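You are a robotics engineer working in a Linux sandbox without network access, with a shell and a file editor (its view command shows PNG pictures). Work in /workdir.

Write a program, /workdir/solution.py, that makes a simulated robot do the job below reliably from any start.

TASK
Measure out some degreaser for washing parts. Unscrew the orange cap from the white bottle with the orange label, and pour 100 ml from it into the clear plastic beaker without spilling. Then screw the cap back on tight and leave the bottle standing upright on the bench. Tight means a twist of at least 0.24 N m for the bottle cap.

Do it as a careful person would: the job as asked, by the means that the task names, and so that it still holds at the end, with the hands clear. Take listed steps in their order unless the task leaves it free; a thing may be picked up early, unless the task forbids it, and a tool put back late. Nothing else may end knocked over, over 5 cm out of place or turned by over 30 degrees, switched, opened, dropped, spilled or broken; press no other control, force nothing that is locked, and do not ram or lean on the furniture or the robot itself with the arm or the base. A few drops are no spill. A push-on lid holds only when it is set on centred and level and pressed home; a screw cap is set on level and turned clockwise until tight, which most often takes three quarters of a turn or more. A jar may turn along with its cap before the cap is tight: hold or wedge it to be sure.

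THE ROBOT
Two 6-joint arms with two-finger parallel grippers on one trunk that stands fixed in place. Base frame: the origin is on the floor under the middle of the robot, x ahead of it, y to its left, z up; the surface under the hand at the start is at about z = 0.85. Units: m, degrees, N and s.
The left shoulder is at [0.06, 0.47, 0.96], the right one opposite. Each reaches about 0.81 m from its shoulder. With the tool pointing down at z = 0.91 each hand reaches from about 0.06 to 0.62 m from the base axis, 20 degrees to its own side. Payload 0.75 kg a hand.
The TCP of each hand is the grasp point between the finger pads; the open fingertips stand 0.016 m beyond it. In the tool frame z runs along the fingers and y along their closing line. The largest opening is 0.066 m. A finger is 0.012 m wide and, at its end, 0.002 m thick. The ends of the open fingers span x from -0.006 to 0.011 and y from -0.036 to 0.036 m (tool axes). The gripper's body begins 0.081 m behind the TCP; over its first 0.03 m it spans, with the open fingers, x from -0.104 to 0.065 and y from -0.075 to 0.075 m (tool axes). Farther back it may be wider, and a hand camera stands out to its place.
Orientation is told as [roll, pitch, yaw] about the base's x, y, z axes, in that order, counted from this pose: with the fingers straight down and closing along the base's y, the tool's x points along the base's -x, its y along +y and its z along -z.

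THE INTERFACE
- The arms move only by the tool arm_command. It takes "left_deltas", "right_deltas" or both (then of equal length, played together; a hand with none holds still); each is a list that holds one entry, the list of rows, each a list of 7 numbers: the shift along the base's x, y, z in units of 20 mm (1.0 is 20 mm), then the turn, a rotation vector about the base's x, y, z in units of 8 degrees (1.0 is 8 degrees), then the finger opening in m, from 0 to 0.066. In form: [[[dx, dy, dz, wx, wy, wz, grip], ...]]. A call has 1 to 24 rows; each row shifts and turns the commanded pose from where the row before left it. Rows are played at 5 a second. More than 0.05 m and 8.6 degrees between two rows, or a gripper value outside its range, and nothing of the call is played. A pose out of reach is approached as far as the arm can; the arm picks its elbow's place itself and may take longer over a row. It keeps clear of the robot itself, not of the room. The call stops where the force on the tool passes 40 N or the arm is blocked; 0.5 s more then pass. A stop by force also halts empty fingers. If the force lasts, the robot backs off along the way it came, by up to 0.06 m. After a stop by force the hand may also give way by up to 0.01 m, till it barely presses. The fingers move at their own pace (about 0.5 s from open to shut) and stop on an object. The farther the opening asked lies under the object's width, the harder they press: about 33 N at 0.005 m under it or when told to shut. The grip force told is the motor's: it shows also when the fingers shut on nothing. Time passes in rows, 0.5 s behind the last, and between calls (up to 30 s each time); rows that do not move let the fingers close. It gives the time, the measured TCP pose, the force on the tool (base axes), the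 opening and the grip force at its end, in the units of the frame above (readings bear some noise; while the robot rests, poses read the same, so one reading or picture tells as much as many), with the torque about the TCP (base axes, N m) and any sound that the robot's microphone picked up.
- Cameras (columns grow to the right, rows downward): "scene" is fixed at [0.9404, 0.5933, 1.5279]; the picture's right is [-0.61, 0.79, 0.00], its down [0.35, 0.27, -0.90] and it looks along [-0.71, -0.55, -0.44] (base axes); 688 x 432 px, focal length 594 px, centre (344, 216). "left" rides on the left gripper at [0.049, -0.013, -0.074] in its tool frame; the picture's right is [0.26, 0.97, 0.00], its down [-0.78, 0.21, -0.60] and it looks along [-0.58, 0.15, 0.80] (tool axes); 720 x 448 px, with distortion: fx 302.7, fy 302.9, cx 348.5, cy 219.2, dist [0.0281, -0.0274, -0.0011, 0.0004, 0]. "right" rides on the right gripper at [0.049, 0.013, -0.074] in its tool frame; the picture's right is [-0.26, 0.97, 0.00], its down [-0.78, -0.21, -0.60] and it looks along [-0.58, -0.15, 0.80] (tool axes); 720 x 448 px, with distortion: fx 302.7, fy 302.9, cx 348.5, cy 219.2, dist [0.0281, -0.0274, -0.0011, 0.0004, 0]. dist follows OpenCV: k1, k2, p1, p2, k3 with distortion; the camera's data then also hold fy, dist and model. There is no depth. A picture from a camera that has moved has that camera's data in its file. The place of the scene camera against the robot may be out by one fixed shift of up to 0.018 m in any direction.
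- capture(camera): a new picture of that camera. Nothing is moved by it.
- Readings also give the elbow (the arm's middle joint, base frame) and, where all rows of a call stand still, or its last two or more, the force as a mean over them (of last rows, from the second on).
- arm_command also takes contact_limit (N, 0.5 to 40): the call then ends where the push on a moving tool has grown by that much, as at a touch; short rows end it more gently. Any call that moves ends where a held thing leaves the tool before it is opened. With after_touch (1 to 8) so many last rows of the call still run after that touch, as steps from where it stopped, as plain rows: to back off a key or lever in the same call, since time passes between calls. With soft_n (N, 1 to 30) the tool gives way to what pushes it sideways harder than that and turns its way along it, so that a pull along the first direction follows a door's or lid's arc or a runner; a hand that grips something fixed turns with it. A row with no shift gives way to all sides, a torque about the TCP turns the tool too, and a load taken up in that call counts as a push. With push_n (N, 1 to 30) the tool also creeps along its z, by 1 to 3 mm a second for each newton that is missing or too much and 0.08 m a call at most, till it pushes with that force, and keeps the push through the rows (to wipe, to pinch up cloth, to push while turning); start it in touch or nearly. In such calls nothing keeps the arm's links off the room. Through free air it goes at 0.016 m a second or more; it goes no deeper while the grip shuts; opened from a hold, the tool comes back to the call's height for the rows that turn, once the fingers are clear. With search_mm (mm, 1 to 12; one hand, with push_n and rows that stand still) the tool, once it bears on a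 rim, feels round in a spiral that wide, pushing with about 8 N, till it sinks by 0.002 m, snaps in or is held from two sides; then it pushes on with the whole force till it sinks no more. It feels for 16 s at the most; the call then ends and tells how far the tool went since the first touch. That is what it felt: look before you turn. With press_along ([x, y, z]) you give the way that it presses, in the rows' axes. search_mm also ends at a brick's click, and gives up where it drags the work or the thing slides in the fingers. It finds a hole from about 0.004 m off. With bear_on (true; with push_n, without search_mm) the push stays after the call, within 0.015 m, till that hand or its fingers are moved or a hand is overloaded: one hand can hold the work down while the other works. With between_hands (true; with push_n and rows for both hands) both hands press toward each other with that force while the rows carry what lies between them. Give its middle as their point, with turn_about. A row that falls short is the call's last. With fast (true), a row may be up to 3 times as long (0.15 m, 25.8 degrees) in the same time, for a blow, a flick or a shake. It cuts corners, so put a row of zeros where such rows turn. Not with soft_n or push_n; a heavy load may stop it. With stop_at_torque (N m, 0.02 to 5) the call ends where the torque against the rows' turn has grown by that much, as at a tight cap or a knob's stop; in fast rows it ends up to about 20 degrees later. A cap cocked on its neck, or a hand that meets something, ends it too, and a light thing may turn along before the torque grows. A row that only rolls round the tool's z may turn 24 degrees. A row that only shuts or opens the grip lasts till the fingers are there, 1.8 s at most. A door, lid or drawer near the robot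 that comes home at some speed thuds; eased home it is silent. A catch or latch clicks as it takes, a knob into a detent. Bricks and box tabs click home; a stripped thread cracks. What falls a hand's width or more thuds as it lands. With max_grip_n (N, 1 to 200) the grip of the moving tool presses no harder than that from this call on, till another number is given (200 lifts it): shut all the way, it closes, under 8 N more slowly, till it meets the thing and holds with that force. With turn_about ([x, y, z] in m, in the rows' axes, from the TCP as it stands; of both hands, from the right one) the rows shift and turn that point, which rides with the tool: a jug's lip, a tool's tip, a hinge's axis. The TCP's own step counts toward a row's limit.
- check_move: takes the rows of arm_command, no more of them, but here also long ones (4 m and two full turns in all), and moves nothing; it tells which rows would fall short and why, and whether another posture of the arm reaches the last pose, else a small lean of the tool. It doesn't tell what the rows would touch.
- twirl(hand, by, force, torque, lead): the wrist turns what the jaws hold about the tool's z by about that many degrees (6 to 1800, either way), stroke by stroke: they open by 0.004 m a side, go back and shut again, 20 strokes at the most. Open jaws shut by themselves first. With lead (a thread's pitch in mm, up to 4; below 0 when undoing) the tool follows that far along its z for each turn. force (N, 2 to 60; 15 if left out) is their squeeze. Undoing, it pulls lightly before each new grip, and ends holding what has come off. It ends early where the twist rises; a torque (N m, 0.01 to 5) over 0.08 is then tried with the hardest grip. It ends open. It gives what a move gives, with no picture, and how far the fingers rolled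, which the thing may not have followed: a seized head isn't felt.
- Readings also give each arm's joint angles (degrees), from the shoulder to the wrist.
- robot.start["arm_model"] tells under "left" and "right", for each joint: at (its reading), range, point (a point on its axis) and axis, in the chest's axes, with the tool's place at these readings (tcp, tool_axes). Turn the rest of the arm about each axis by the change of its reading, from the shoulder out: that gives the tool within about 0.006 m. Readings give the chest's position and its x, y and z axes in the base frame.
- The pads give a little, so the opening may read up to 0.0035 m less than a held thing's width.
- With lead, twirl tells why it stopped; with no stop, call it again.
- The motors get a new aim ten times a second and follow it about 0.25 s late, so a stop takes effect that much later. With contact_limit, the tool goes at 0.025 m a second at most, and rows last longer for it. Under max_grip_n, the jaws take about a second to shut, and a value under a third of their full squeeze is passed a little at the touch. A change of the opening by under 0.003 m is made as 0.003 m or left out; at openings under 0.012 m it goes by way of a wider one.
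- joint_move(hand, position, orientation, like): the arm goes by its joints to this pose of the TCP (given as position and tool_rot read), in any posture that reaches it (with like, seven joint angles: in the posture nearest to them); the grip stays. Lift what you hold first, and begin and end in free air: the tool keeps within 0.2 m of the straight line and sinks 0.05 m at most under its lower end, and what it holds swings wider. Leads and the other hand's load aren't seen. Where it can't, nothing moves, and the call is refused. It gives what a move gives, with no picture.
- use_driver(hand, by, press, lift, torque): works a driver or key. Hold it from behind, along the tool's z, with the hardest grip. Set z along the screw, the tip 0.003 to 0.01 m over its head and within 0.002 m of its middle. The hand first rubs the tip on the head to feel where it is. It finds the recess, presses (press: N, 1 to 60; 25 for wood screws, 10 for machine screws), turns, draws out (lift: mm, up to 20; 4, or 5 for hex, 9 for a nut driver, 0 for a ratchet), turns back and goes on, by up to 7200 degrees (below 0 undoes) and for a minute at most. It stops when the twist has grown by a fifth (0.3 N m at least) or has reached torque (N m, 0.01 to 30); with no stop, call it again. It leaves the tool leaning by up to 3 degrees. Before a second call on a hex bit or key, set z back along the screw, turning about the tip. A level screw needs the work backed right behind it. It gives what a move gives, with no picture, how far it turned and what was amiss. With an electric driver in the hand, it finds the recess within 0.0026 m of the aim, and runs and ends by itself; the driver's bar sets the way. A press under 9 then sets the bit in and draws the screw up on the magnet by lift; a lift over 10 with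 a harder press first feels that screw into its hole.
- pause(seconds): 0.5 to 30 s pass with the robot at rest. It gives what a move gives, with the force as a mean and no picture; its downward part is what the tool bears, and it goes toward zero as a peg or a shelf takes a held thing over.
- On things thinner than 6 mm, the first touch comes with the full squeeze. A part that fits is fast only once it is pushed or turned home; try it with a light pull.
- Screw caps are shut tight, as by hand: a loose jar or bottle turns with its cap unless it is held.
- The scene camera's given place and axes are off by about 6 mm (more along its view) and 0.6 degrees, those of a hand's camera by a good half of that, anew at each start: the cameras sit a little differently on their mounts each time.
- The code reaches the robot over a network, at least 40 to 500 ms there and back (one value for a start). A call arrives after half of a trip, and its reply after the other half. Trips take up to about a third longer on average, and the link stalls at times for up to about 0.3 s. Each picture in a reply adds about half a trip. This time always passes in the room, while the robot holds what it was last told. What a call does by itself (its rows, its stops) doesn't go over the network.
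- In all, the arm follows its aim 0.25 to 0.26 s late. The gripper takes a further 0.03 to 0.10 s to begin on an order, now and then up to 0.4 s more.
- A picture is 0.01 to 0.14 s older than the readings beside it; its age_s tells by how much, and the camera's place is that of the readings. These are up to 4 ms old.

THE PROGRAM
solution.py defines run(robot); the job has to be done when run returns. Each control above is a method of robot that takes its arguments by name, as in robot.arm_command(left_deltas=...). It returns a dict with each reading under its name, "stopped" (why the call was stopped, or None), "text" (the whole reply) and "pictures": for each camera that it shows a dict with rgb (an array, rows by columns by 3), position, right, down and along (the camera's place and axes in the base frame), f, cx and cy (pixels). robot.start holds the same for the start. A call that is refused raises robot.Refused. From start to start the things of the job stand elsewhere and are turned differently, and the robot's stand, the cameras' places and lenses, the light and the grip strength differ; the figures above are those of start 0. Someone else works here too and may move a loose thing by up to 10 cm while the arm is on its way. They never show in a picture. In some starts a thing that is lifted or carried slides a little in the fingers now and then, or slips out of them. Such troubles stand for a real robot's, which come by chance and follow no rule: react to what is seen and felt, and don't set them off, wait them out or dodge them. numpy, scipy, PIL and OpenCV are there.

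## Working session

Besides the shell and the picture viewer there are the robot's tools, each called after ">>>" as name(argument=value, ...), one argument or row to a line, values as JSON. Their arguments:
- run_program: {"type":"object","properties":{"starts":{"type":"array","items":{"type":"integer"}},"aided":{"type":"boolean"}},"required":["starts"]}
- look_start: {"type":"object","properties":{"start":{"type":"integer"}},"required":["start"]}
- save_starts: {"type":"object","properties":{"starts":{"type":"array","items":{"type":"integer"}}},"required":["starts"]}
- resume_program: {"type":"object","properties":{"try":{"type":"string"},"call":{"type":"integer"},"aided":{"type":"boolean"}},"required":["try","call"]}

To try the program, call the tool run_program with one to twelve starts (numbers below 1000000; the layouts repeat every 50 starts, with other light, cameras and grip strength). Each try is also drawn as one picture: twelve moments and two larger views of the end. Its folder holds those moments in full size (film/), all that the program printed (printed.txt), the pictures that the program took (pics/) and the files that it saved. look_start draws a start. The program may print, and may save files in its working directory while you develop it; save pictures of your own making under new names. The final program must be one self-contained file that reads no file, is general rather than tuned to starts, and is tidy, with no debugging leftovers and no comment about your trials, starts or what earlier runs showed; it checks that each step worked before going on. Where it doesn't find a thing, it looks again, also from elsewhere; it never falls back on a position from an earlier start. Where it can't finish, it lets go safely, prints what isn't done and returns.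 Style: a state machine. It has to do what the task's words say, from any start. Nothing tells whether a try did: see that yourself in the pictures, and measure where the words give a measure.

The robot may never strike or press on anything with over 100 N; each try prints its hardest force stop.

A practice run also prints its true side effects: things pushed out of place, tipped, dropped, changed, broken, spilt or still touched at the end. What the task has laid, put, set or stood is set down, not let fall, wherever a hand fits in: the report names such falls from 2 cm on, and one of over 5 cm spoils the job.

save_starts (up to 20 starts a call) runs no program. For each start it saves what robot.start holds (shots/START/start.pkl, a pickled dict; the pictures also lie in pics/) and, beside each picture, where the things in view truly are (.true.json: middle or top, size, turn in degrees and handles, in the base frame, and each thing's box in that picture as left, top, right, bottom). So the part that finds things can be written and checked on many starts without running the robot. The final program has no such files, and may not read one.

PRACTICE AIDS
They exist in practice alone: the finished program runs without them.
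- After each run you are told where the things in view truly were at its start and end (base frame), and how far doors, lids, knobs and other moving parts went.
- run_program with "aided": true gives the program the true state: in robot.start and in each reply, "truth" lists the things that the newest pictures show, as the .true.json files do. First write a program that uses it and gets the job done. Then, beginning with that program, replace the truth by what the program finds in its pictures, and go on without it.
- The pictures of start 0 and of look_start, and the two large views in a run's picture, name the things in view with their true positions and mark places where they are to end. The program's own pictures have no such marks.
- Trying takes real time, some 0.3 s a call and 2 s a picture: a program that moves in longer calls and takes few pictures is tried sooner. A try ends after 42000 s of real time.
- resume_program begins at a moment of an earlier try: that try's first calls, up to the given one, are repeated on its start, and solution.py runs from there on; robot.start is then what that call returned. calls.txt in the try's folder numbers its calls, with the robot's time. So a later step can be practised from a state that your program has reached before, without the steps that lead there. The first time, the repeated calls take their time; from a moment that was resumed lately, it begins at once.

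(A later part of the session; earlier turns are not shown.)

```bash
cd /workdir; ls runs | tail -30; cat runs/061_start103/log.txt | head -150
```

```text
058_start26
058_start4
058_start55
058_start8
058_start9
059_start13
059_start2
059_start26
059_start4
059_start55
059_start9
060_start13
060_start2
060_start22
060_start26
060_start28
060_start55
060_start9
061_start103
061_start105
061_start109
061_start113
061_start116
061_start119
061_start122
061_start126
061_start127
061_start128
061_start130
061_start137
== 0 t=0.0 survey
[2 t=3.2] survey [0.4985 0.038  0.85  ] [ 0.5258 -0.268   0.9531] 
== 2 t=3.2 approach
[7 t=13.9] hover err=6.4 cap=[0.4941 0.0357 1.0289] ax=[0. 0.] 
[8 t=13.9] look_round [ 0.5214 -0.2703  0.9531] to_room=[0.0044 0.0022 0.    ] bench=0.8641 edge=0.338 gap=0.156 
[12 t=19.9] hover err=7.1 cap=[0.5    0.0395 1.0299] ax=[0.0415 0.0106] 
== 12 t=19.9 straddle
[13 t=19.9] look_round [ 0.5273 -0.2665  0.9532] to_room=[-0.0014 -0.0014  0.    ] bench=0.8642 edge=0.336 gap=0.156 
[19 t=26.7] hover err=0.2 cap=[0.5    0.0397 1.03  ] ax=[0.0421 0.0112] 
[23 t=32.1] hover err=2.6 cap=[0.5015 0.0407 1.0318] ax=[ 0.021  -0.0017] 
[27 t=36.5] hover err=0.5 cap=[0.5017 0.0403 1.0316] ax=[ 0.0227 -0.    ] 
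== 27 t=36.5 grasp
== 32 t=44.0 shut_right
[34 t=46.4] note_standing held=86.0 b=[0.499  0.0401 0.8486] right p=[0.5005 0.04   0.9346] aim-p=[1. 2. 9.] w=0.063 q=[52.4, 43.9, 0.0, 87.3, 16.3, -41.6, -11.5] 
== 34 t=46.4 bring
[35 t=46.4] look_round [ 0.5315 -0.2675  0.9499] to_room=[-0.0077 -0.0039  0.    ] bench=0.8609 edge=0.341 gap=0.158 
[40 t=54.2] lift right p=[0.5008 0.0404 0.9499] aim-p=[ 0.  2. 53.] w=0.063 q=[52.3, 40.5, 0.0, 87.1, 19.1, -34.3, -15.1]
[42 t=58.2] haul right p=[0.4071 0.1514 0.9594] aim-p=[-2.  2. 14.] w=0.063 q=[63.8, 47.2, 0.0, 74.9, 20.2, -33.1, -16.1]
   land from right p=[0.4071 0.1514 0.9594] aim-p=[-2.  2. 14.] w=0.063 q to right p=[0.4064 0.1511 0.9352] aim-p=[-1.  3.  3.] w=0.063 q
[48 t=64.9] note_standing held=86.6 b=[0.4054 0.1526 0.8486] right p=[0.4064 0.1511 0.9352] aim-p=[-1.  3.  3.] w=0.063 q=[64.0, 50.2, 0.0, 74.8, 19.1, -37.0, -14.4] 
== 48 t=64.9 bring
[49 t=64.9] find_leaning [0.98 0.87 0.  ]
[49 t=64.9] lean -1.1 right p=[0.4064 0.1511 0.9352] aim-p=[-1.  3.  3.] w=0.063 q=[64.0, 50.2, 0.0, 74.8, 19.1, -37.0, -14.4] 
[50 t=64.9] look_round [ 0.5315 -0.2675  0.9499] to_room=[-0.0077 -0.0039  0.    ] bench=0.8609 edge=0.341 gap=0.064 
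== 50 t=64.9 centre
[53 t=76.1] sight_cap in tool [-13.0928   8.9399  80.4427] [-0.153  -0.0579] cam=0.68 sup=[0.99 0.91] left p=[0.3815 0.1647 1.1195] aim-p=[ 2. -2. -3.] w=0.0659 q=[42.9, 13.2, 0.0, 61.5, 1.4, 97.4, -0.7]
== 54 t=78.5 unscrew
[57 t=82.2] sight_cap in tool [ 1.7812  1.719  38.3673] [-0.0212 -0.0234] cam=0.68 sup=[0.99 0.86] left p=[0.4031 0.1522 1.0805] aim-p=[ 2. -3. -3.] w=0.0659 q=[44.5, 26.5, 0.0, 48.4, -4.3, 107.7, -164.7]
[62 t=87.8] sight_cap in tool [-0.0128  1.4338 23.2824] [ 0.0019 -0.0027] cam=0.68 sup=[1.   0.88] left p=[0.4046 0.1528 1.0648] aim-p=[-0. -1. 15.] w=0.0659 q=[44.0, 24.2, 0.0, 55.3, -3.2, 101.7, -164.7]
[70 t=96.8] sight_cap in tool [0.7714 1.8914 2.2794] [-0.0002 -0.0006] cam=0.68 sup=[0.99 0.89] left p=[0.4046 0.1545 1.0437] aim-p=[ 3. -5. -3.] w=0.0659 q=[43.8, 23.2, 0.0, 60.8, -3.0, 97.2, -164.6]
[73 t=100.2] sight_cap in tool [-0.9907 -0.2916  1.7533] [0.0061 0.0078] cam=0.68 sup=[0.99 0.88] left p=[0.4048 0.1518 1.0433] aim-p=[ 3. -4. -3.] w=0.0659 q=[43.8, 23.3, 0.0, 60.8, -2.5, 96.6, -164.6]
[74 t=103.0] take_cap left p=[0.4049 0.1515 1.0432] aim-p=[ 3. -4. -3.] w=0.0318 q=[43.7, 23.3, 0.0, 60.7, -2.5, 96.6, -164.6] gf=32.8 
[80 t=112.6] sight_mouth cap [-1.8101 -0.5094  2.3366] [0.0061 0.0078] mouth in cap [  0.0447   2.0481 162.0665] [-0.0006  0.0355] 
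[81 t=114.5] pull_cap True left p=[0.4057 0.1488 1.1085] aim-p=[ 1. -2. -2.] w=0.0318 q=[44.1, 28.2, 0.0, 39.9, -3.2, 112.1, 164.9]
== 81 t=114.5 carry
[83 t=117.6] look_round [ 0.5315 -0.2675  0.9499] to_room=[-0.0077 -0.0039  0.    ] bench=0.8609 edge=0.341 gap=0.064 
[88 t=123.7] lift right p=[0.4065 0.152  0.9422] aim-p=[-1.  2. 56.] w=0.063 q=[63.9, 47.9, 0.0, 74.7, 21.7, -30.6, -17.7]
  [89] !! arm_command ['stops so far: 1, the hardest at 40 N', 'stopped in row 4 (right hand): the force on the tool passed its limit at 40 N (the readings are from after the stop); the commanded pose is now the measured one']
[92 t=133.6] haul right p=[0.4007 0.143  1.088 ] aim-p=[ -5. -10.  38.] w=0.063 q=[64.0, 33.3, 0.0, 71.4, 46.2, -15.3, -43.8]
[96 t=143.3] haul right p=[ 0.5291 -0.2801  1.0842] aim-p=[  1.   1. -12.] w=0.063 q=[37.5, 6.1, 0.0, 117.8, 58.7, -52.1, -45.3]
== 96 t=143.3 take_aim
[107 t=161.6] find_hold ('h=84.0 at=[-0.  -0.4  1.1] lean=-0.8 side=-0.2', array([0.94, 0.54, 0.95])) was h=86.6 at=[0. 0. 0.] lean=0.0 side=-0.0 w 0.063 0.063
[109 t=168.6] sight_spout True sup=[0.97 0.72 0.44] pic=21
[113 t=173.7] sight_spout True sup=[0.99 0.51 0.85] pic=22
[120 t=182.9] take_aim way=-5 rim=[ 0.5231 -0.2589  0.9431] dry=[-0.71 -0.67 -0.67 -0.73 -0.73 -0.7  -0.72 -0.71 -0.73 -0.75 -0.75 -0.76 -0.76 -0.75] 
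== 120 t=182.9 pour
[121 t=182.9] sight_spout True sup=[1.   0.68 0.76] pic=24
[121 t=182.9] gauge tilt 58.0/57.7 V=0.0 sup=[1.   0.68 0.76] cap=[-2.   0.5  3.3] edge=0.0004 off=[-2.  6.  3.] rim=[ 0.5269 -0.2635  0.9414] w=0.063
[123 t=185.4] gauge tilt 61.8/59.6 V=0.0 sup=[0.99 0.62 1.  ] cap=[-2.   0.2  3.4] edge=0.0006 off=[ 0.  4. 20.] rim=[ 0.5271 -0.2662  0.942 ] w=0.063
[125 t=187.7] gauge tilt 65.0/63.0 V=0.0 sup=[0.99 0.76 0.99] cap=[-1.9  0.2  2.9] edge=0.0008 off=[ 0. -2. -0.] rim=[ 0.5265 -0.2637  0.9425] w=0.063
[127 t=189.6] gauge tilt 67.9/65.8 V=0.0 sup=[0.98 0.71 0.66] cap=[-1.8  0.1  2.9] edge=0.0010 off=[-2.  2.  1.] rim=[ 0.5277 -0.2657  0.9414] w=0.063
[129 t=191.3] gauge tilt 70.4/68.1 V=0.0 sup=[0.97 0.72 0.93] cap=[-1.7  0.1  2.8] edge=0.0011 off=[ 2. -3. -2.] rim=[ 0.5256 -0.2612  0.9427] w=0.063
[131 t=193.1] gauge tilt 72.6/70.3 V=0.0 sup=[0.95 0.77 0.95] cap=[-2.1  0.   3.1] edge=0.0007 off=[ 1. -2. -0.] rim=[ 0.5259 -0.2609  0.9423] w=0.063
[133 t=194.8] gauge tilt 74.5/72.7 V=0.0 sup=[0.96 0.77 0.97] cap=[-1.9  0.1  3. ] edge=0.0007 off=[ 1. -2.  0.] rim=[ 0.5258 -0.2605  0.9421] w=0.063
[135 t=196.5] gauge tilt 76.2/74.5 V=0.0 sup=[0.97 0.78 0.97] cap=[-1.9  0.1  3.1] edge=0.0009 off=[ 2. -3. -0.] rim=[ 0.5254 -0.2597  0.9424] w=0.063
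[137 t=198.2] gauge tilt 77.7/75.9 V=0.0 sup=[0.98 0.83 0.95] cap=[-1.8  0.4  2.7] edge=0.0010 off=[ 2. -3. -1.] rim=[ 0.525  -0.2592  0.9428] w=0.063
[139 t=199.9] gauge tilt 79.0/77.3 V=0.0 sup=[0.97 0.83 0.94] cap=[-2.1  0.2  2.8] edge=0.0010 off=[ 2. -2. -2.] rim=[ 0.5254 -0.2598  0.9424] w=0.063
[141 t=201.6] gauge tilt 80.1/78.7 V=0.0 sup=[0.97 0.86 0.96] cap=[-2.   0.1  2.8] edge=0.0009 off=[ 1. -2. -4.] rim=[ 0.526  -0.2595  0.9422] w=0.063
[143 t=203.3] gauge tilt 81.1/79.6 V=0.0 sup=[0.95 0.84 0.98] cap=[-2.1  0.2  2.8] edge=0.0009 off=[ 1. -2. -4.] rim=[ 0.5259 -0.2597  0.9419] w=0.063
[145 t=205.2] gauge tilt 82.1/80.6 V=0.0 sup=[0.96 0.78 0.89] cap=[-2.1  0.2  2.9] edge=0.0008 off=[ 1.  0. -4.] rim=[ 0.5263 -0.2615  0.9418] w=0.063
[147 t=206.9] gauge tilt 83.2/82.2 V=0.0 sup=[0.97 0.73 0.85] cap=[-1.9 -0.1  2.9] edge=0.0019 off=[ 0.  0. -8.] rim=[ 0.5267 -0.2615  0.9412] w=0.063
[149 t=208.7] gauge tilt 84.3/83.7 V=34.2 sup=[0.93 0.84 0.77] cap=[-1.7  0.2  3. ] edge=0.0073 off=[ 1.  0. -4.] rim=[ 0.5261 -0.2617  0.9416] w=0.063
[151 t=210.4] gauge tilt 84.3/83.7 V=44.2 sup=[0.94 0.72 0.96] cap=[-1.7  0.1  3. ] edge=0.0124 off=[ 0. -0. -3.] rim=[ 0.5263 -0.2612  0.9411] w=0.063
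[153 t=212.1] gauge tilt 84.3/83.6 V=59.9 sup=[0.96 0.86 0.82] cap=[-1.7  0.2  3. ] edge=0.0110 off=[ 0.  0. -3.] rim=[ 0.5261 -0.2613  0.9416] w=0.063
[155 t=213.9] gauge tilt 84.3/83.6 V=61.1 sup=[0.95 0.73 0.98] cap=[-1.8  0.1  3.1] edge=0.0122 off=[ 0. -1. -3.] rim=[ 0.5261 -0.2606  0.9414] w=0.063
[157 t=215.6] gauge tilt 84.3/83.6 V=61.0 sup=[0.93 0.73 0.96] cap=[-1.5  0.2  2.8] edge=0.0136 off=[ 0. -1. -2.] rim=[ 0.5259 -0.26    0.9414] w=0.063
[159 t=217.3] gauge tilt 84.3/83.6 V=64.0 sup=[0.94 0.85 0.98] cap=[-1.7 -0.1  2.7] edge=0.0130 off=[ 0. -0. -2.] rim=[ 0.526  -0.2607  0.9415] w=0.063
[161 t=218.9] gauge tilt 85.3/84.5 V=65.3 sup=[0.97 0.88 0.8 ] cap=[-1.9  0.1  2.9] edge=0.0142 off=[ 0. -0. -3.] rim=[ 0.5258 -0.2604  0.9417] w=0.063
[163 t=220.5] gauge tilt 85.3/84.5 V=75.5 sup=[0.93 0.78 0.97] cap=[-1.8  0.   2.9] edge=0.0115 off=[ 0. -1. -2.] rim=[ 0.526  -0.2598  0.9414] w=0.063
[165 t=222.0] gauge tilt 85.3/84.5 V=81.4 sup=[0.94 0.76 0.97] cap=[-1.8  0.3  2.9] edge=0.0102 off=[ 0. -0. -2.] rim=[ 0.5263 -0.2605  0.9412] w=0.063
[167 t=223.7] gauge tilt 85.3/84.5 V=80.2 sup=[0.97 0.89 0.91] cap=[-1.8  0.2  3.1] edge=0.0120 off=[ 0.  0. -2.] rim=[ 0.5259 -0.2606  0.9416] w=0.063
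== 168 t=225.5 top_up
[170 t=228.2] gauge tilt 80.3/79.3 V=80.0 sup=[0.91 0.86 0.93] cap=[-1.9  0.3  3.3] edge=0.0163 off=[ 1. -4.  3.] rim=[ 0.5253 -0.2582  0.9418] w=0.063
[174 t=238.1] gauge tilt 80.7/80.0 V=84.2 sup=[0.95 0.84 0.92] cap=[-1.8  0.1  3.3] edge=0.0178 off=[ 1. -4.  4.] rim=[ 0.5252 -0.2582  0.9416] w=0.063
[178 t=248.1] gauge tilt 81.2/80.2 V=87.0 sup=[0.96 0.86 0.97] cap=[-1.8  0.1  3.3] edge=0.0180 off=[-1.  1.  6.] rim=[ 0.5257 -0.2589  0.9417] w=0.063
[182 t=257.9] gauge tilt 81.7/80.4 V=88.6 sup=[0.93 0.86 0.9 ] cap=[-1.8  0.1  3.1] edge=0.0183 off=[-0.  0.  3.] rim=[ 0.5257 -0.2585  0.9418] w=0.063
[186 t=267.8] gauge tilt 82.3/80.9 V=96.0 sup=[0.93 0.86 0.91] cap=[-1.7  0.2  3. ] edge=0.0174 off=[-1.  1.  2.] rim=[ 0.5261 -0.2596  0.9419] w=0.063
[190 t=276.5] gauge tilt 82.3/80.9 V=99.6 sup=[0.93 0.86 0.94] cap=[-1.9  0.3  3. ] edge=0.0166 off=[-0.  0.  3.] rim=[ 0.5257 -0.259   0.9418] w=0.063
== 190 t=276.5 put_back
== 201 t=298.6 bring
[202 t=298.6] look_round [ 0.5315 -0.2676  0.9499] to_room=[-0.0077 -0.0039  0.    ] bench=0.8609 edge=0.341 gap=0.064 
[202 t=298.6] haul right p=[ 0.5256 -0.2684  1.0887] aim-p=[  2.  -1. -15.] w=0.063 q=[39.3, 6.5, 0.0, 116.6, 60.2, -53.3, -45.8]
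[205 t=308.5] haul right p=[0.408  0.1535 1.0581] aim-p=[-2.  2.  0.] w=0.063 q=[63.9, 38.3, 0.0, 70.3, 33.5, -20.2, -31.0]
[207 t=312.6] haul right p=[0.4044 0.1545 0.9786] aim-p=[  2.  -0. -11.] w=0.063 q=[64.0, 45.2, 0.0, 74.3, 21.0, -30.5, -17.1]
   land from right p=[0.4044 0.1545 0.9786] aim-p=[  2.  -0. -11.] w=0.06 to right p=[0.4048 0.1535 0.9344] aim-p=[  1.   1. -21.] w=0.06
[216 t=322.4] note_standing held=85.8 b=[0.404  0.1546 0.8486] right p=[0.4048 0.1535 0.9344] aim-p=[  1.   1. -21.] w=0.063 q=[63.9, 50.4, 0.0, 74.5, 17.4, -36.4, -13.3] 
== 216 t=322.4 bring
[217 t=322.4] find_leaning [1.   0.87 0.  ]
[217 t=322.4] lean 0.4 right p=[0.4048 0.1535 0.9344] aim-p=[  1.   1. -21.] w=0.063 q=[63.9, 50.4, 0.0, 74.5, 17.4, -36.4, -13.3] 
[218 t=322.4] look_round [ 0.5315 -0.2675  0.9499] to_room=[-0.0077 -0.0039  0.    ] bench=0.8609 edge=0.341 gap=0.063 
== 218 t=322.4 offer
[222 t=335.6] sight_mouth cap [-1.8066 -0.1587  2.6235] [0.0061 0.0078] mouth in cap [  7.2901  -1.8666 114.9825] [ 0.1221 -0.039 ] 
[225 t=339.7] sight_mouth cap [-1.5727 -0.4204  2.1812] [0.0061 0.0078] mouth in cap [  0.9538  -1.1515 145.7105] [-0.0099 -0.0129] 
== 225 t=339.7 seat
[231 t=345.6] sight_mouth cap [-1.8155 -0.5333  2.409 ] [0.0061 0.0078] mouth in cap [ -0.3033   0.0768 159.6255] [0.0012 0.0034] 
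[242 t=362.6] hook gap=2.0 left p=[0.4033 0.1561 1.0456] aim-p=[-6. -6. 11.] w=0.0318 q=[42.7, 21.5, 0.0, 63.2, -0.7, 94.9, 165.5]
== 244 t=363.7 retake
[248 t=368.0] sight_cap in tool [-1.8571 -6.0673  1.6698] [0.0198 0.0046] cam=0.68 sup=[0.99 0.82] left p=[0.3995 0.1521 1.0456] aim-p=[-2. -2. 11.] w=0.0658 q=[43.5, 21.4, 0.0, 63.3, -0.9, 94.8, 165.6]
[260 t=380.8] sight_cap in tool [-0.0882 -0.8975  0.4141] [-0.0058  0.006 ] cam=0.68 sup=[0.94 0.86] left p=[0.403  0.1559 1.0438] aim-p=[-2.  0. 18.] w=0.0658 q=[43.1, 22.4, 0.0, 62.1, -1.4, 96.3, 165.1]
[261 t=384.4] take_cap left p=[0.4039 0.1558 1.0447] aim-p=[-3.  0. 17.] w=0.0318 q=[43.1, 22.3, 0.0, 62.2, -1.5, 96.0, 165.1] gf=33.6 
== 262 t=385.9 tighten
  [266] !! arm_command ['stops so far: 1, the hardest at 40 N', 'stopped in row 6 (left hand): the torque grew by the amount asked; the commanded pose is now the measured one']
[270 t=401.7] tighten turned=275 idle=0.04 [0.24 0.39 0.41 0.4 ] w=0.0318 
== 270 t=401.7 let_go
[283 t=420.0] sight_cap in tool [ 2.8427  0.0162 62.1594] [0.0098 0.0706] cam=0.79 sup=[0.97 1.  ] left p=[0.3991 0.159  1.1052] aim-p=[ 1. -0. -4.] w=0.0659 q=[42.6, 20.8, 0.0, 52.7, -0.1, 103.5, -111.5]
PRINT Done: about 100 ml poured, cap tight, bottle standing
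```

```bash
cd /workdir; cat src/a_head.py src/b_view.py
```

```text
"""Pour 100 ml of degreaser from the capped bottle into the beaker, then close the bottle.

The right hand holds and tips the bottle. The left hand works the cap, and its camera
watches the level. The arms' readings are some degrees off, so every fine move is made
from what the camera of a hand sees. Lengths are in m, angles in degrees, volumes in ml.
"""
import math
from collections import Counter
from contextlib import suppress
from functools import cache, cached_property, partial
from itertools import product

import cv2
import numpy as np
from scipy.ndimage import gaussian_filter1d
from scipy.optimize import least_squares
from scipy.spatial.transform import Rotation

UP = np.array([0.0, 0.0, 1.0])
BENCH, BENCH_FACE = 0.85, 0.03
DOSE = 100.0

# The things are solids of revolution: (height over the foot, radius).
BODY = ((0.0, 0.0308), (0.004, 0.0338), (0.126, 0.0338), (0.132, 0.0328), (0.163, 0.0156))
RING = ((0.1707, 0.0166), (0.1727, 0.0166))
NECK = ((0.1727, 0.014), (0.188, 0.014))
CAP = ((0.175, 0.017), (0.190, 0.017), (0.191, 0.016))
BODY_RADIUS, MOUTH, BORE, CAP_MIDDLE, CAP_TOP = 0.034, 0.188, 0.0128, 0.183, 0.191
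BEAKER = ((0.004, 0.043), (0.090, 0.0435))
BEAKER_TOP = ((0.082, 0.046), (0.090, 0.046))
RIM, RIM_RADIUS = 0.089, 0.042


class Setback(Exception):
    """A step did not work."""


# ---------------------------------------------------------------- geometry

def norm(v):
    return float(np.linalg.norm(v))


def unit(v):
    return np.asarray(v, float) / norm(v)


def turn(vector):
    """Rotation matrix of a rotation vector."""
    return Rotation.from_rotvec(np.asarray(vector, float), degrees=True).as_matrix()


def turn_of(matrix):
    return Rotation.from_matrix(matrix).as_rotvec(degrees=True)


def swing(a, b):
    """The least rotation that takes direction a to direction b."""
    axis = np.cross(a, b)
    return turn(axis / max(norm(axis), 1e-9) * angle(a, b))


def angle(a, b):
    return math.degrees(math.atan2(norm(np.cross(a, b)), float(np.dot(a, b))))


def heading(degrees):
    return np.array([math.cos(math.radians(degrees)), math.sin(math.radians(degrees)), 0.0])


def bearing(v):
    return math.degrees(math.atan2(v[1], v[0]))


def circle(height, radius, count=48):
    a = np.linspace(0, 2 * np.pi, count, endpoint=False)
    return np.c_[radius * np.cos(a), radius * np.sin(a), np.full(count, height)]


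def finger(side, width):
    """The corners of a finger in the tool's frame."""
    sections = ((0.016, 0.006, 0.003), (-0.030, 0.016, 0.024), (-0.062, 0.024, 0.045))
    return np.array([(x, side * (width / 2 + y), z) for z, half, thick in sections for x in (-half, half) for y in (0, thick)])


class Pose:
    """A place p and axes R. For a thing, p is the middle of its foot and z its axis."""

    def __init__(self, p, R=None):
        self.p = np.array(p, float)
        self.R = np.eye(3) if R is None else np.array(R, float)

    def __matmul__(self, other):
        return Pose(self.place(other.p), self.R @ other.R)

    @property
    def axis(self):
        return self.R[:, 2]

    @property
    def inverse(self):
        return Pose(-self.R.T @ self.p, self.R.T)

    def place(self, local):
        return np.asarray(local, float) @ self.R.T + self.p

    def at(self, height):
        return self.p + height * self.axis

    def shifted(self, by):
        return Pose(self.p + by, self.R)

    def turned(self, rotation, about=None):
        about = self.p if about is None else about
        return Pose(about + rotation @ (self.p - about), rotation @ self.R)


# ---------------------------------------------------------------- pictures

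def blur(image, sigma):
    return cv2.GaussianBlur(image, (0, 0), sigma)


def sample(image, uv):
    """Values of an image at pixel places of any shape; places outside take the edge's."""
    flat = np.nan_to_num(uv.reshape(-1, 2)).astype(np.float32)
    rows = -(-len(flat) // 1024)
    grid = np.resize(flat, (rows, 1024, 2))
    values = cv2.remap(image, grid, None, cv2.INTER_LINEAR, borderMode=cv2.BORDER_REPLICATE)
    return values.reshape(-1, *image.shape[2:])[:len(flat)].reshape(uv.shape[:-1] + image.shape[2:])


class View:
    """A picture with its camera. Pixels where 'hidden' is set tell nothing."""

    def __init__(self, picture, tool=None, width=0.0):
        self.rgb = picture["rgb"][..., :3].astype(np.float32)
        self.eye = np.array(picture["position"], float)
        self.axes = np.array([picture[k] for k in ("right", "down", "along")], float)
        self.focal = np.array([picture["f"], picture.get("fy", picture["f"])], float)
        self.centre = np.array([picture["cx"], picture["cy"]], float) - 0.5
        self.dist = np.array(picture.get("dist", np.zeros(5)), float)
        self.hidden = np.zeros(self.rgb.shape[:2], np.float32)
        self.tool, self.on_hand = tool, tool is not None
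        self.doubt = 0.06 if self.on_hand else 0.01
        if self.on_hand:
            for side in (1, -1):
                self.hide(tool.place(finger(side, width)), 7)

    def pinhole(self, points):
        c = (np.asarray(points) - self.eye) @ self.axes.T
        return c[..., :2] / np.maximum(c[..., 2:], 1e-3)

    def project(self, points):
        xy = self.pinhole(points)
        x, y = np.moveaxis(xy / np.maximum(np.linalg.norm(xy, axis=-1, keepdims=True) / 4, 1), -1, 0)
        k1, k2, p1, p2, k3 = self.dist
        r = np.minimum(x * x + y * y, 2.2)
        gain = 1 + r * (k1 + r * (k2 + r * k3))
        bent = np.stack([x * gain + 2 * p1 * x * y + p2 * (r + 2 * x * x),
                         y * gain + p1 * (r + 2 * y * y) + 2 * p2 * x * y], -1)
        return bent * self.focal + self.centre

    def rays(self, uv):
        flat = (np.reshape(uv, (-1, 1, 2)) - self.centre) / self.focal
        xy = cv2.undistortPoints(flat, np.eye(3), self.dist)[:, 0]
        rays = np.c_[xy, np.ones(len(xy))] @ self.axes
        return rays / np.linalg.norm(rays, axis=1, keepdims=True)

    def shows(self, uv, margin=2):
        rows, columns = self.hidden.shape
        inside = ((uv >= margin) & (uv <= np.array([columns, rows]) - 1 - margin)).all(-1)
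        return inside & (sample(self.hidden, uv) < 0.5)

    def hide(self, points, margin=3):
        """Marks the convex outline of these points as hidden."""
        hull = cv2.convexHull(np.round(self.project(points)).astype(np.int32))
        cv2.fillConvexPoly(self.hidden, hull, 1.0)
        cv2.polylines(self.hidden, [hull], True, 1.0, 2 * margin)

    @cached_property
    def smooth(self):
        return blur(self.rgb, 0.7)

    @cached_property
    def redness(self):
        """High on the cap, ring and label; nil or less on the bench, on white and on black."""
        red, green, blue = np.moveaxis(self.smooth, 2, 0)
        return red - green - 0.9 * np.maximum(green - blue, 0)

    @cached_property
    def orange(self):
        return self.redness / (self.smooth[..., 0] + 50)

    @cached_property
    def bright(self):
        return self.smooth.max(2)

    @cached_property
    def pale(self):
        """The log of the weakest colour: high on white things, low on the bench."""
        return np.log(self.smooth.min(2) + 20)

    @cached_property
    def tones(self):
        return np.dstack([np.log(self.smooth + 30), 2.5 * self.orange])


# ---------------------------------------------------------------- fitting outlines
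# A contour is (points in the thing's frame, their outward normals in the picture, cue).
# A cue tells how much the picture looks like that contour along the normals.

def across(image, uv, normal, steps, width=1):
    tangent = normal[:, ::-1] * [1, -1]
    line = uv[:, None] + steps[None, :, None] * normal[:, None]
    return np.mean([sample(image, line + k * tangent[:, None]) for k in range(-width, width + 1)], 0)


def orange_edge(view, uv, normal, steps):
    light = sample(view.smooth, uv - 2 * normal)[:, :1] + 50
    return (across(view.redness, uv, normal, steps - 1.2) - across(view.redness, uv, normal, steps + 1.2)) / (0.1 * light)


def any_edge(view, uv, normal, steps):
    step = across(view.tones, uv, normal, steps - 1.2, 3) - across(view.tones, uv, normal, steps + 1.2, 3)
    return np.linalg.norm(step, axis=-1) / 0.25


def white_inside(view, uv, normal, steps):
    return any_edge(view, uv, normal, steps) * (across(view.orange, uv, normal, steps - 4) < 0.06)


def dark_inside(view, uv, normal, steps):
    return (across(view.bright, uv, normal, steps + 1, 2) - across(view.bright, uv, normal, steps - 1, 2)) / 40


def dim_inside(view, uv, normal, steps):
    red = view.tones[..., 0].copy()
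    return (across(red, uv, normal, steps + 1.2, 4) - across(red, uv, normal, steps - 1.2, 4)) / 0.13


def white_line(view, uv, normal, steps):
    sides = np.maximum(across(view.pale, uv, normal, steps - 3, 2), across(view.pale, uv, normal, steps + 3, 2))
    return (across(view.pale, uv, normal, steps, 2) - sides) / 0.3


@cache
def surface(profile):
    heights, radii = np.array(profile).T
    levels = np.union1d(heights, np.arange(heights[0], heights[-1], 0.012))
    return np.vstack([circle(level, np.interp(level, heights, radii), 72) for level in levels])


def silhouette(view, pose, profile):
    """The corners of a convex part's outline, in order, in the thing's frame."""
    local = surface(profile)
    xy = view.pinhole(pose.place(local))
    near = np.linalg.norm(xy, axis=1) < 2
    if near.sum() < 3:
        return local[:3]
    return local[near][cv2.convexHull((xy[near] * 1000).astype(np.float32), returnPoints=False)[:, 0]]


def outline(view, pose, profile, cue, count=64, behind=()):
    """The outline of a convex part, less what falls within the parts that 'behind' lists."""
    corners = silhouette(view, pose, profile)
    corners = np.vstack([corners, corners[0]])
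    run = np.r_[0, np.cumsum(np.linalg.norm(np.diff(view.project(pose.place(corners)), axis=0), axis=1))] + 1e-9
    places = np.linspace(0, run[-1], count, endpoint=False)

    def along(where):
        return np.column_stack([np.interp(where % run[-1], run, corners[:, k]) for k in range(3)])

    points = along(places)
    tangent = view.project(pose.place(along(places + 1.5))) - view.project(pose.place(along(places - 1.5)))
    return trimmed(view, pose, (points, normals(view.project(pose.place(points)), tangent), cue), behind)


def hoop(view, pose, height, radius, cue, count=64, behind=()):
    """A circle round the thing's axis."""
    points = circle(height, radius, count)
    uv = view.project(pose.place(points))
    return trimmed(view, pose, (points, normals(uv, np.roll(uv, 1, 0) - np.roll(uv, -1, 0)), cue), behind)


def normals(uv, tangent, inside=None):
    normal = tangent[:, ::-1] * [1, -1] / np.maximum(np.linalg.norm(tangent, axis=1, keepdims=True), 1e-9)
    return normal * np.sign(((uv - (uv.mean(0) if inside is None else inside)) * normal).sum())


def trimmed(view, pose, contour, profiles):
    points, normal, cue = contour
    uv = view.project(pose.place(points))
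    keep = view.shows(uv)
    for profile in profiles:
        hull = view.project(pose.place(silhouette(view, pose, profile))).astype(np.float32)
        keep &= np.array([cv2.pointPolygonTest(hull, (float(u), float(v)), True) < -1.5 for u, v in uv])
    return points[keep], normal[keep], cue


def trace(view, pose, contours, reach):
    """For each contour point: where its cue peaks within reach pixels, and how surely."""
    steps = np.arange(-reach, reach + 0.01, 0.5)
    rows = []
    for points, normal, cue in contours:
        if len(points):
            uv = view.project(pose.place(points))
            response = cue(view, uv, normal, steps)
            best = np.clip((response * (1 - 0.3 * (steps / reach) ** 2)).argmax(1), 1, len(steps) - 2)
            before, peak, after = (response[np.arange(len(uv)), best + k] for k in (-1, 0, 1))
            offset = steps[best] + 0.5 * np.clip((after - before) / np.maximum(4 * peak - 2 * before - 2 * after, 1e-6), -1, 1)
            rows.append(np.c_[points, normal, uv + offset[:, None] * normal, offset, np.clip(peak, 0, 1)])
    rows = np.vstack(rows) if rows else np.zeros((0, 9))
    return rows[:, :3], rows[:, 3:5], rows[:, 5:7], rows[:, 7], rows[:, 8]


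def support(view, pose, contours):
    """The share of the contours that the picture bears out."""
    *_, offset, sure = trace(view, pose, contours, 3)
    return float(np.mean((abs(offset) < 1.5) * sure)) if len(sure) >= 12 else 0.0


def fit(view, pose, contours_of, pivot, reaches, slack=0.05, rise=0.05, lean=0.0, prior=None):
    """Moves a thing's pose till its contours lie on the picture's.

    slack, rise and lean tell how far the point at height 'pivot' may be off the prior's
    sideways and upward, and its axis off the prior's direction.
    """
    prior = pose if prior is None else prior
    for reach in reaches:
        points, normal, target, _, sure = trace(view, pose, contours_of(pose), reach)
        if len(points) < 8:
            break
        scale = max(0.6, reach / 4)

        def moved(x, start=pose):
            tilt = start.R @ [x[3], x[4], 0] if lean else np.zeros(3)
            return start.turned(turn(tilt), start.at(pivot)).shifted(x[:3] / 1000)

        def misfit(x):
            trial = moved(x)
            miss = ((view.project(trial.place(points)) - target) * normal).sum(1) / scale
            drift = (trial.at(pivot) - prior.at(pivot)) / [slack, slack, rise]
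            tilt = np.degrees(trial.axis - prior.axis) / lean if lean else x[3:]
            return np.r_[0.6 * sure * np.sign(miss) * np.sqrt(np.log1p(miss ** 2)), drift, tilt]

        pose = moved(least_squares(misfit, np.zeros(5), diff_step=None, max_nfev=12).x)
    return pose


def best_of(view, contours, trials, count=1):
    """The trial poses at which the picture bears the contours out best, give or take two pixels."""
    places, axes = np.array([t.p for t in trials]), np.array([t.R for t in trials])
    score = np.zeros(len(trials))
    for points, normal, cue in contours:
        if len(points):
            uv = view.project(np.einsum("nij,mj->nmi", axes, points) + places[:, None]).reshape(-1, 2)
            response = cue(view, uv, np.tile(normal, (len(trials), 1)), np.array([-1.5, 0, 1.5])).max(1)
            score += (np.clip(response, 0, 1) * view.shows(uv)).reshape(len(trials), -1).mean(1)
    return [trials[k] for k in np.argsort(-score)[:count]]


def leaned(pose, pivot, most, step):
    """The pose, leaned every way about the point at height 'pivot'."""
    steps = np.arange(-most, most + 0.01, step)
    return [pose.turned(turn(pose.R @ [a, b, 0]), pose.at(pivot))
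            for a in steps for b in steps if math.hypot(a, b) <= most + step / 2]


def slid(view, pose, pivot, most):
    """The pose, shifted every way across the line of sight, in steps of a few pixels."""
    sight = pose.at(pivot) - view.eye
    side = unit(np.cross(sight, view.axes[1]))
    down = unit(np.cross(sight, side))
    steps = np.arange(-most, most + 1e-6, max(2.5 * norm(sight) / view.focal[0], most / 20))
    return [pose.shifted(a * side + b * down) for a in steps for b in steps]
```

```bash
cd /workdir; cat src/c_find.py src/d_level.py
```

```text
# ---------------------------------------------------------------- finding the things

def body(view, pose, top):
    points, normal, cue = outline(view, pose, BODY, any_edge, 140, [top])
    keep = points[:, 2] < BODY[-1][0] - 0.002
    return points[keep], normal[keep], cue


def from_below(view, pose):
    return (view.eye - pose.at(BODY[-1][0])) @ pose.axis < 0


def closed_bottle(view, pose, play=0.0):
    top = RING[:1] + tuple((height + play, radius) for height, radius in CAP)
    return [outline(view, pose, top, orange_edge, 56, [BODY] if from_below(view, pose) else []),
            body(view, pose, top)]


def open_bottle(view, pose):
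    if from_below(view, pose):
        return [outline(view, pose, RING, orange_edge, 48, [BODY]), body(view, pose, RING + NECK[1:])]
    return [outline(view, pose, RING, orange_edge, 48, [NECK]), body(view, pose, RING + NECK[1:]),
            hoop(view, pose, MOUTH, BORE, dark_inside, 32)]


def held_bottle(view, pose, capped):
    """The bottle's sides, shoulder and orange top, as the hand that holds it sees them from below."""
    points, normal, cue = outline(view, pose, BODY, any_edge, 200)
    top = points[:, 2] > BODY[2][0] - 0.002
    return [(points[~top], normal[~top], cue), (points[top], normal[top], white_inside),
            outline(view, pose, RING[:1] + CAP if capped else RING, orange_edge, 64, [BODY])]


def leaning_bottle(view, pose, capped):
    """The bottle's cap or the near half of its ring, its sides and its foot, as seen from far above."""
    top, outward, _ = outline(view, pose, RING[:1] + CAP if capped else RING, orange_edge, 56)
    near = capped | (top[:, :2] @ pose.inverse.place(view.eye)[:2] > 0)
    points, normal, cue = body(view, pose, RING + (CAP if capped else NECK[1:]))
    foot = points[:, 2] < 0.008
    return [(top[near], outward[near], orange_edge), (points[~foot], normal[~foot], cue), (points[foot], normal[foot], white_inside)]


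def loose_cap(view, pose):
    return [outline(view, pose, CAP, orange_edge, 72)]


def beaker(view, pose):
    return [hoop(view, pose, RIM, RIM_RADIUS, white_line, 72), outline(view, pose, BEAKER, dim_inside, 128, [BEAKER_TOP])]


def orange_spots(view):
    """Places of what could be the cap, judged by colour and size."""
    spots = []
    for level in (0.085, 0.13, 0.18):
        mask = cv2.morphologyEx((view.orange > level).astype(np.uint8), cv2.MORPH_OPEN, np.ones((3, 3)))
        for edge in cv2.findContours(mask, cv2.RETR_EXTERNAL, cv2.CHAIN_APPROX_NONE)[0]:
            if cv2.contourArea(edge) > 60:
                rays = view.rays(edge[:, 0].astype(float))
                middle = unit(rays.max(0) + rays.min(0))
                spot = view.eye + middle * 0.0195 / np.linalg.norm(np.cross(rays, middle), axis=1).max()
                if all(norm(spot - other) > 0.06 * norm(spot - view.eye) for other in spots):
                    spots.append(spot)
    return spots


def whiteness(view, pose):
    """The share of the bottle's shoulder, on the camera's side, that looks white."""
    points = pose.place(np.vstack([circle(0.140, 0.028, 24), circle(0.148, 0.024, 24)]))
    outward = points - pose.at(0.144)
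    uv = view.project(points[outward @ (view.eye - pose.at(0.144)) > 0])
    colours = sample(view.smooth, uv[view.shows(uv)]) if view.shows(uv).sum() > 5 else np.zeros((1, 3))
    return float(np.mean((colours.min(1) > 0.62 * colours.max(1)) & (colours.max(1) > 60)))


def find_bottle(view):
    """The pose of the capped bottle standing in view, or None."""
    best, found = 0.0, None
    for spot in orange_spots(view):
        distance, rise = norm(spot - view.eye), BENCH + CAP_MIDDLE - spot[2]
        if abs(rise) > 0.03 + 0.15 * distance:
            continue
        if not view.on_hand:
            spot = spot + (spot - view.eye) * rise / (spot - view.eye)[2]
        if not in_work_area(spot):
            continue
        prior, rise = Pose([spot[0], spot[1], BENCH]), view.doubt * (distance + 0.25)
        pose = fit(view, Pose(spot - CAP_MIDDLE * UP), lambda p: closed_bottle(view, p)[:1], CAP_MIDDLE,
                   (7, 4, 2), 0.3, rise, prior=prior)
        if support(view, pose, closed_bottle(view, pose)[:1]) < 0.3:
            continue
        if view.on_hand:
            pose = best_of(view, closed_bottle(view, pose)[1:], leaned(pose, CAP_MIDDLE, 12, 1.5))[0]
        pose = fit(view, pose, lambda p: closed_bottle(view, p), CAP_MIDDLE,
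                   (6, 4, 3, 2) if view.on_hand else (4, 3, 2), 0.3, rise, 8 if view.on_hand else 0.5, prior)
        contours = closed_bottle(view, pose)
        cap, white = (support(view, pose, [c]) for c in contours)
        merit = cap + white + whiteness(view, pose)
        if len(contours[0][0]) >= 28 and cap > 0.65 and white > 0.4 and merit > max(best, 2.15):
            best, found = merit, pose
    return found


def in_work_area(point):
    return 0.18 < point[0] < 0.72 and -0.45 < point[1] < 0.40


def find_beaker(view, near=None):
    """The pose of the beaker, by its white rim; None if it isn't in view."""
    ridges = np.clip((blur(view.pale, 0.8) - blur(view.pale, 2.5)) / 0.15, -0.5, 1) * (1 - view.hidden)
    ridges = blur(ridges, 0.8)
    spans = ((0.2, 0.7), (-0.42, 0.25)) if near is None else [(c - 0.13, c + 0.13) for c in near[:2]]
    heights = np.arange(-0.03, 0.031, 0.01) if view.on_hand else [0.0]
    grid = np.stack(np.meshgrid(*(np.arange(a, b, 0.003) for a, b in spans), BENCH + np.array(heights)), -1).reshape(-1, 3)
    grid = grid[view.shows(view.project(grid + RIM * UP), 0)]
    if not len(grid):
        return None
    score = 0
    for point in circle(RIM, RIM_RADIUS, 28):
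        score = score + sample(ridges, view.project(grid + point))
    best, found = 0.0, None
    for _ in range(5):
        pose = prior = Pose(grid[score.argmax()])
        score[np.linalg.norm(grid - pose.p, axis=1) < 0.02] = -np.inf
        rise = view.doubt * norm(pose.p - view.eye)
        pose = fit(view, pose, lambda p: beaker(view, p)[:1], RIM, (5, 3, 2), 0.05, rise, 4 if view.on_hand else 0.5, prior)
        rim = beaker(view, pose)[:1]
        inner, outer = ([hoop(view, pose, RIM, RIM_RADIUS * k, white_line, 72)] for k in (0.8, 1.2))
        merit = support(view, pose, rim) - 0.5 * (support(view, pose, inner) + support(view, pose, outer))
        if len(rim[0][0]) >= 30 and merit > best:
            best, found = merit, pose
    return found if best > (0.6 if view.on_hand else 0.4) else None


def refind(view, guess, contours_of, pivot, slide=0.012, lean=6.0):
    """The pose of a thing that is known to lie about at 'guess', and the support of each contour."""
    pose = best_of(view, contours_of(view, guess), slid(view, guess, pivot, slide))[0]
    pose = fit(view, pose, lambda p: contours_of(view, p), pivot, (6, 4), slide, slide, lean, guess)
    pose = best_of(view, contours_of(view, pose), leaned(pose, pivot, lean, 1.0))[0]
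    pose = fit(view, pose, lambda p: contours_of(view, p), pivot, (4, 3, 2, 2), slide, slide, lean, guess)
    return pose, [support(view, pose, [contour]) for contour in contours_of(view, pose)]


def track_bottle(view, guess):
    """The capped bottle, looked for first where it is thought to be and then all over the picture."""
    if view.shows(view.project(guess.at(CAP_MIDDLE))):
        pose, (cap, white) = refind(view, guess, closed_bottle, CAP_MIDDLE, 0.015)
        if cap > 0.8 and white > 0.6:
            return pose
    return find_bottle(view)


def track_cap(view, guess):
    """The bottle as its cap would close it: a loose cap stands higher on the neck, and the pose is raised with it."""
    fits = []
    for play in (0.0, 0.002, 0.004):
        pose, (cap, white) = refind(view, guess, partial(closed_bottle, play=play), CAP_MIDDLE, 0.015)
        fits.append((cap * (white > 0.6), play, pose.shifted(play * pose.axis)))
        if fits[-1][0] > 0.93:
            break
    sure, _, pose = max(fits)
    return pose if sure > 0.75 else find_bottle(view) or (pose if sure > 0.55 else None)


def track_open_bottle(view, guess, slide=0.012):
    """The open bottle, looked for first where it is thought to be, then farther off and leaning every way."""
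    best, found = 0.0, None
    for start, reach in [(guess, slide)] + [(pose, slide + 0.028) for pose in leaned(guess, MOUTH, 8, 8)]:
        pose, (ring, white, *_) = refind(view, start, open_bottle, MOUTH, reach, 5)
        if ring > 0.8 and white > 0.65:
            return pose
        if ring > 0.5 and white > 0.4 and ring + white > best:
            best, found = ring + white, pose
    return found


def grip_at(height, depth=0.0, lean=0.0):
    """The bottle in the right tool's frame: held at some height over its foot, and so far out and leaning away."""
    axes = turn([0, lean - 90, 0])
    return Pose(depth * UP - height * axes[:, 2], axes)


def find_hold(view, capped):
    """The bottle in the right tool's frame, by that hand's camera; None if the picture doesn't tell."""
    contours_of = partial(held_bottle, view, capped=capped)

    def merit(pose):
        return np.dot([support(view, pose, [contour]) for contour in contours_of(pose)], (1.0, 0.7, 0.5))

    rough = []
    for height, lean in product(np.arange(0.08, 0.135, 0.01), range(-30, 31, 12)):
        steps = product(np.arange(-0.004, 0.005, 0.002), np.arange(-0.02, 0.011, 0.002), range(-5, 6, 2))
        trials = [view.tool @ grip_at(height + up, depth, lean + more) for up, depth, more in steps]
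        rough += best_of(view, contours_of(view.tool @ grip_at(height, 0, lean)), trials)
    fits = [fit(view, pose, contours_of, 0.1, (8, 5, 3, 2), 0.003, 0.004, 2) for pose in sorted(rough, key=merit)[-12:]]
    pose = max(fits, key=merit)
    return view.tool.inverse @ pose if merit(pose) > 1.1 else None


def find_leaning(view, grip, height, capped):
    """The bottle that is held at the place 'grip', some height over its foot, however it leans; None if it isn't seen."""
    contours_of = partial(leaning_bottle, view, capped=capped)

    def merit(pose):
        return np.dot([support(view, pose, [contour]) for contour in contours_of(pose)], (1.0, 1.0, 0.5))

    starts = leaned(Pose(grip - height * UP), height, 27, 4.5)
    rough = [best_of(view, contours_of(start), slid(view, start, height, 0.018))[0] for start in starts]
    pose = max((fit(view, pose, contours_of, height, (5, 3, 2, 2), 0.008, 0.008, 8) for pose in sorted(rough, key=merit)[-8:]), key=merit)
    return pose if merit(pose) > 1.8 else None


def track_beaker(view, guess):
    """The beaker, looked for first where it is thought to be and then round about."""
    for search in (lambda: guess, lambda: find_beaker(view, guess.p), lambda: find_beaker(view)):
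        start = search()
        if start:
            pose, (rim, wall) = refind(view, start, beaker, RIM, 0.008)
            if rim > 0.6 and wall > 0.4:
                return pose
    return None


def grounded(view, pose, pivot, height):
    """The pose, slid along the line of sight till its foot is at some height."""
    sight = pose.at(pivot) - view.eye
    return pose.shifted(sight * (height - pose.p[2]) / sight[2])


def edge_gap(view, foot):
    """How far a bottle stands from the bench's front edge, where the warm cork ends; None if that isn't in view."""
    gaps, sides = np.arange(0.0, 0.40, 0.002), np.arange(-0.3, 0.3, 0.004)[:, None]
    warmth = np.log((view.smooth[..., 0] + 30) / (view.smooth[..., 2] + 30))
    best, found = 0.15, None
    for skew in np.arange(-0.12, 0.121, 0.02):
        flat = np.stack(np.broadcast_arrays(skew * sides - gaps, sides, 0.0), -1)
        uv = view.project(Pose(foot.p, swing(UP, foot.axis)).place(flat))
        values, shown = sample(warmth, uv), view.shows(uv)
        counted = shown[:, :-6] & shown[:, 6:]
        step = ((values[:, :-6] - values[:, 6:]) * counted).sum(0) / np.maximum(counted.sum(0), 60)
        step = gaussian_filter1d(step, 1.5)
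        if step.max() > best:
            best, found = step.max(), float(gaps[step.argmax() + 3])
    behind, _, above = (view.eye - foot.p) * [-1, 1, 1]
    return found and found - BENCH_FACE * max(behind - found, 0) / above


def finger_edges(view, tool):
    """The edges of the open fingers' ends, as the hand's own camera sees them."""
    contours = []
    for side in (1, -1):
        outer, inner = np.array([[0.0055, side * 0.0352, 0.0224], [-0.0055, side * 0.0352, 0.0224]])
        lines = (outer + np.outer(np.linspace(0.002, 0.030, 24), [0.221, side * 0.374, -1]),
                 outer + np.outer(np.linspace(0.15, 0.85, 8), inner - outer),
                 inner + np.outer(np.linspace(0.003, 0.035, 24), [-0.196, 0, -1]))
        middle = view.project(tool.place([0, side * 0.042, -0.01]))
        for points in lines:
            uv = view.project(tool.place(points))
            contours.append((points, normals(uv, np.gradient(uv, axis=0), middle)))
    return [(*map(np.vstack, zip(*contours)), dark_inside)]


def camera_error(view, tool):
    """How far a hand's camera sits from its given place (tool axes), and how well the picture bears that out."""
    steps = np.arange(-0.010, 0.0101, 0.001)
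    trials = [tool.shifted(tool.R @ [x, y, z]) for x in steps for y in steps for z in (-0.005, 0, 0.005)]
    seen = best_of(view, finger_edges(view, tool), trials)[0]
    seen = fit(view, seen, lambda p: finger_edges(view, p), 0, (8, 5, 3, 2), 0.005, 0.005, prior=tool)
    return -tool.inverse.place(seen.p), support(view, seen, finger_edges(view, seen))


# ---------------------------------------------------------------- reading the level

LEVELS = np.arange(-0.004, 0.042, 0.00025)
POOL_RADIUS, POOL_FLOOR, ML_PER_METRE = 0.040, 0.0012, 5100.0


def wall_tint(view, pose):
    """How blue the picture is along the beaker's far wall, a row for each of LEVELS; nan where it is hidden."""
    around = np.radians(bearing(pose.inverse.place(view.eye)) + np.arange(130, 231))
    points = np.stack(np.broadcast_arrays(POOL_RADIUS * np.cos(around), POOL_RADIUS * np.sin(around), LEVELS[:, None]), -1)
    uv = view.project(pose.place(points))
    colours = np.log(sample(view.smooth, uv) + 15)
    return np.where(view.shows(uv), colours[..., 2] - colours[..., 0], np.nan)


def volume_of(tint):
    """The level lies where the tint falls. The deeper the pool, the bluer it is; a shallow one reads as nothing."""
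    tint = tint[:, np.isfinite(tint).all(0)]
    if tint.shape[1] < 30:
        raise Setback("the level is not in view")
    profile = np.median(tint, 1)
    fall = -gaussian_filter1d(profile, 4, order=1, mode="nearest") * (LEVELS > POOL_FLOOR + 0.003)
    top = fall.argmax()
    if fall[top] < 0.0055 or np.median(profile[:top]) - np.median(profile[top:]) < 0.02 + 2.5 * LEVELS[top]:
        return 0.0
    weight = np.maximum(fall - 0.6 * fall[top], 0) * (abs(LEVELS - LEVELS[top]) < 0.003)
    return float(np.average(LEVELS, weights=weight) - POOL_FLOOR) * ML_PER_METRE
```

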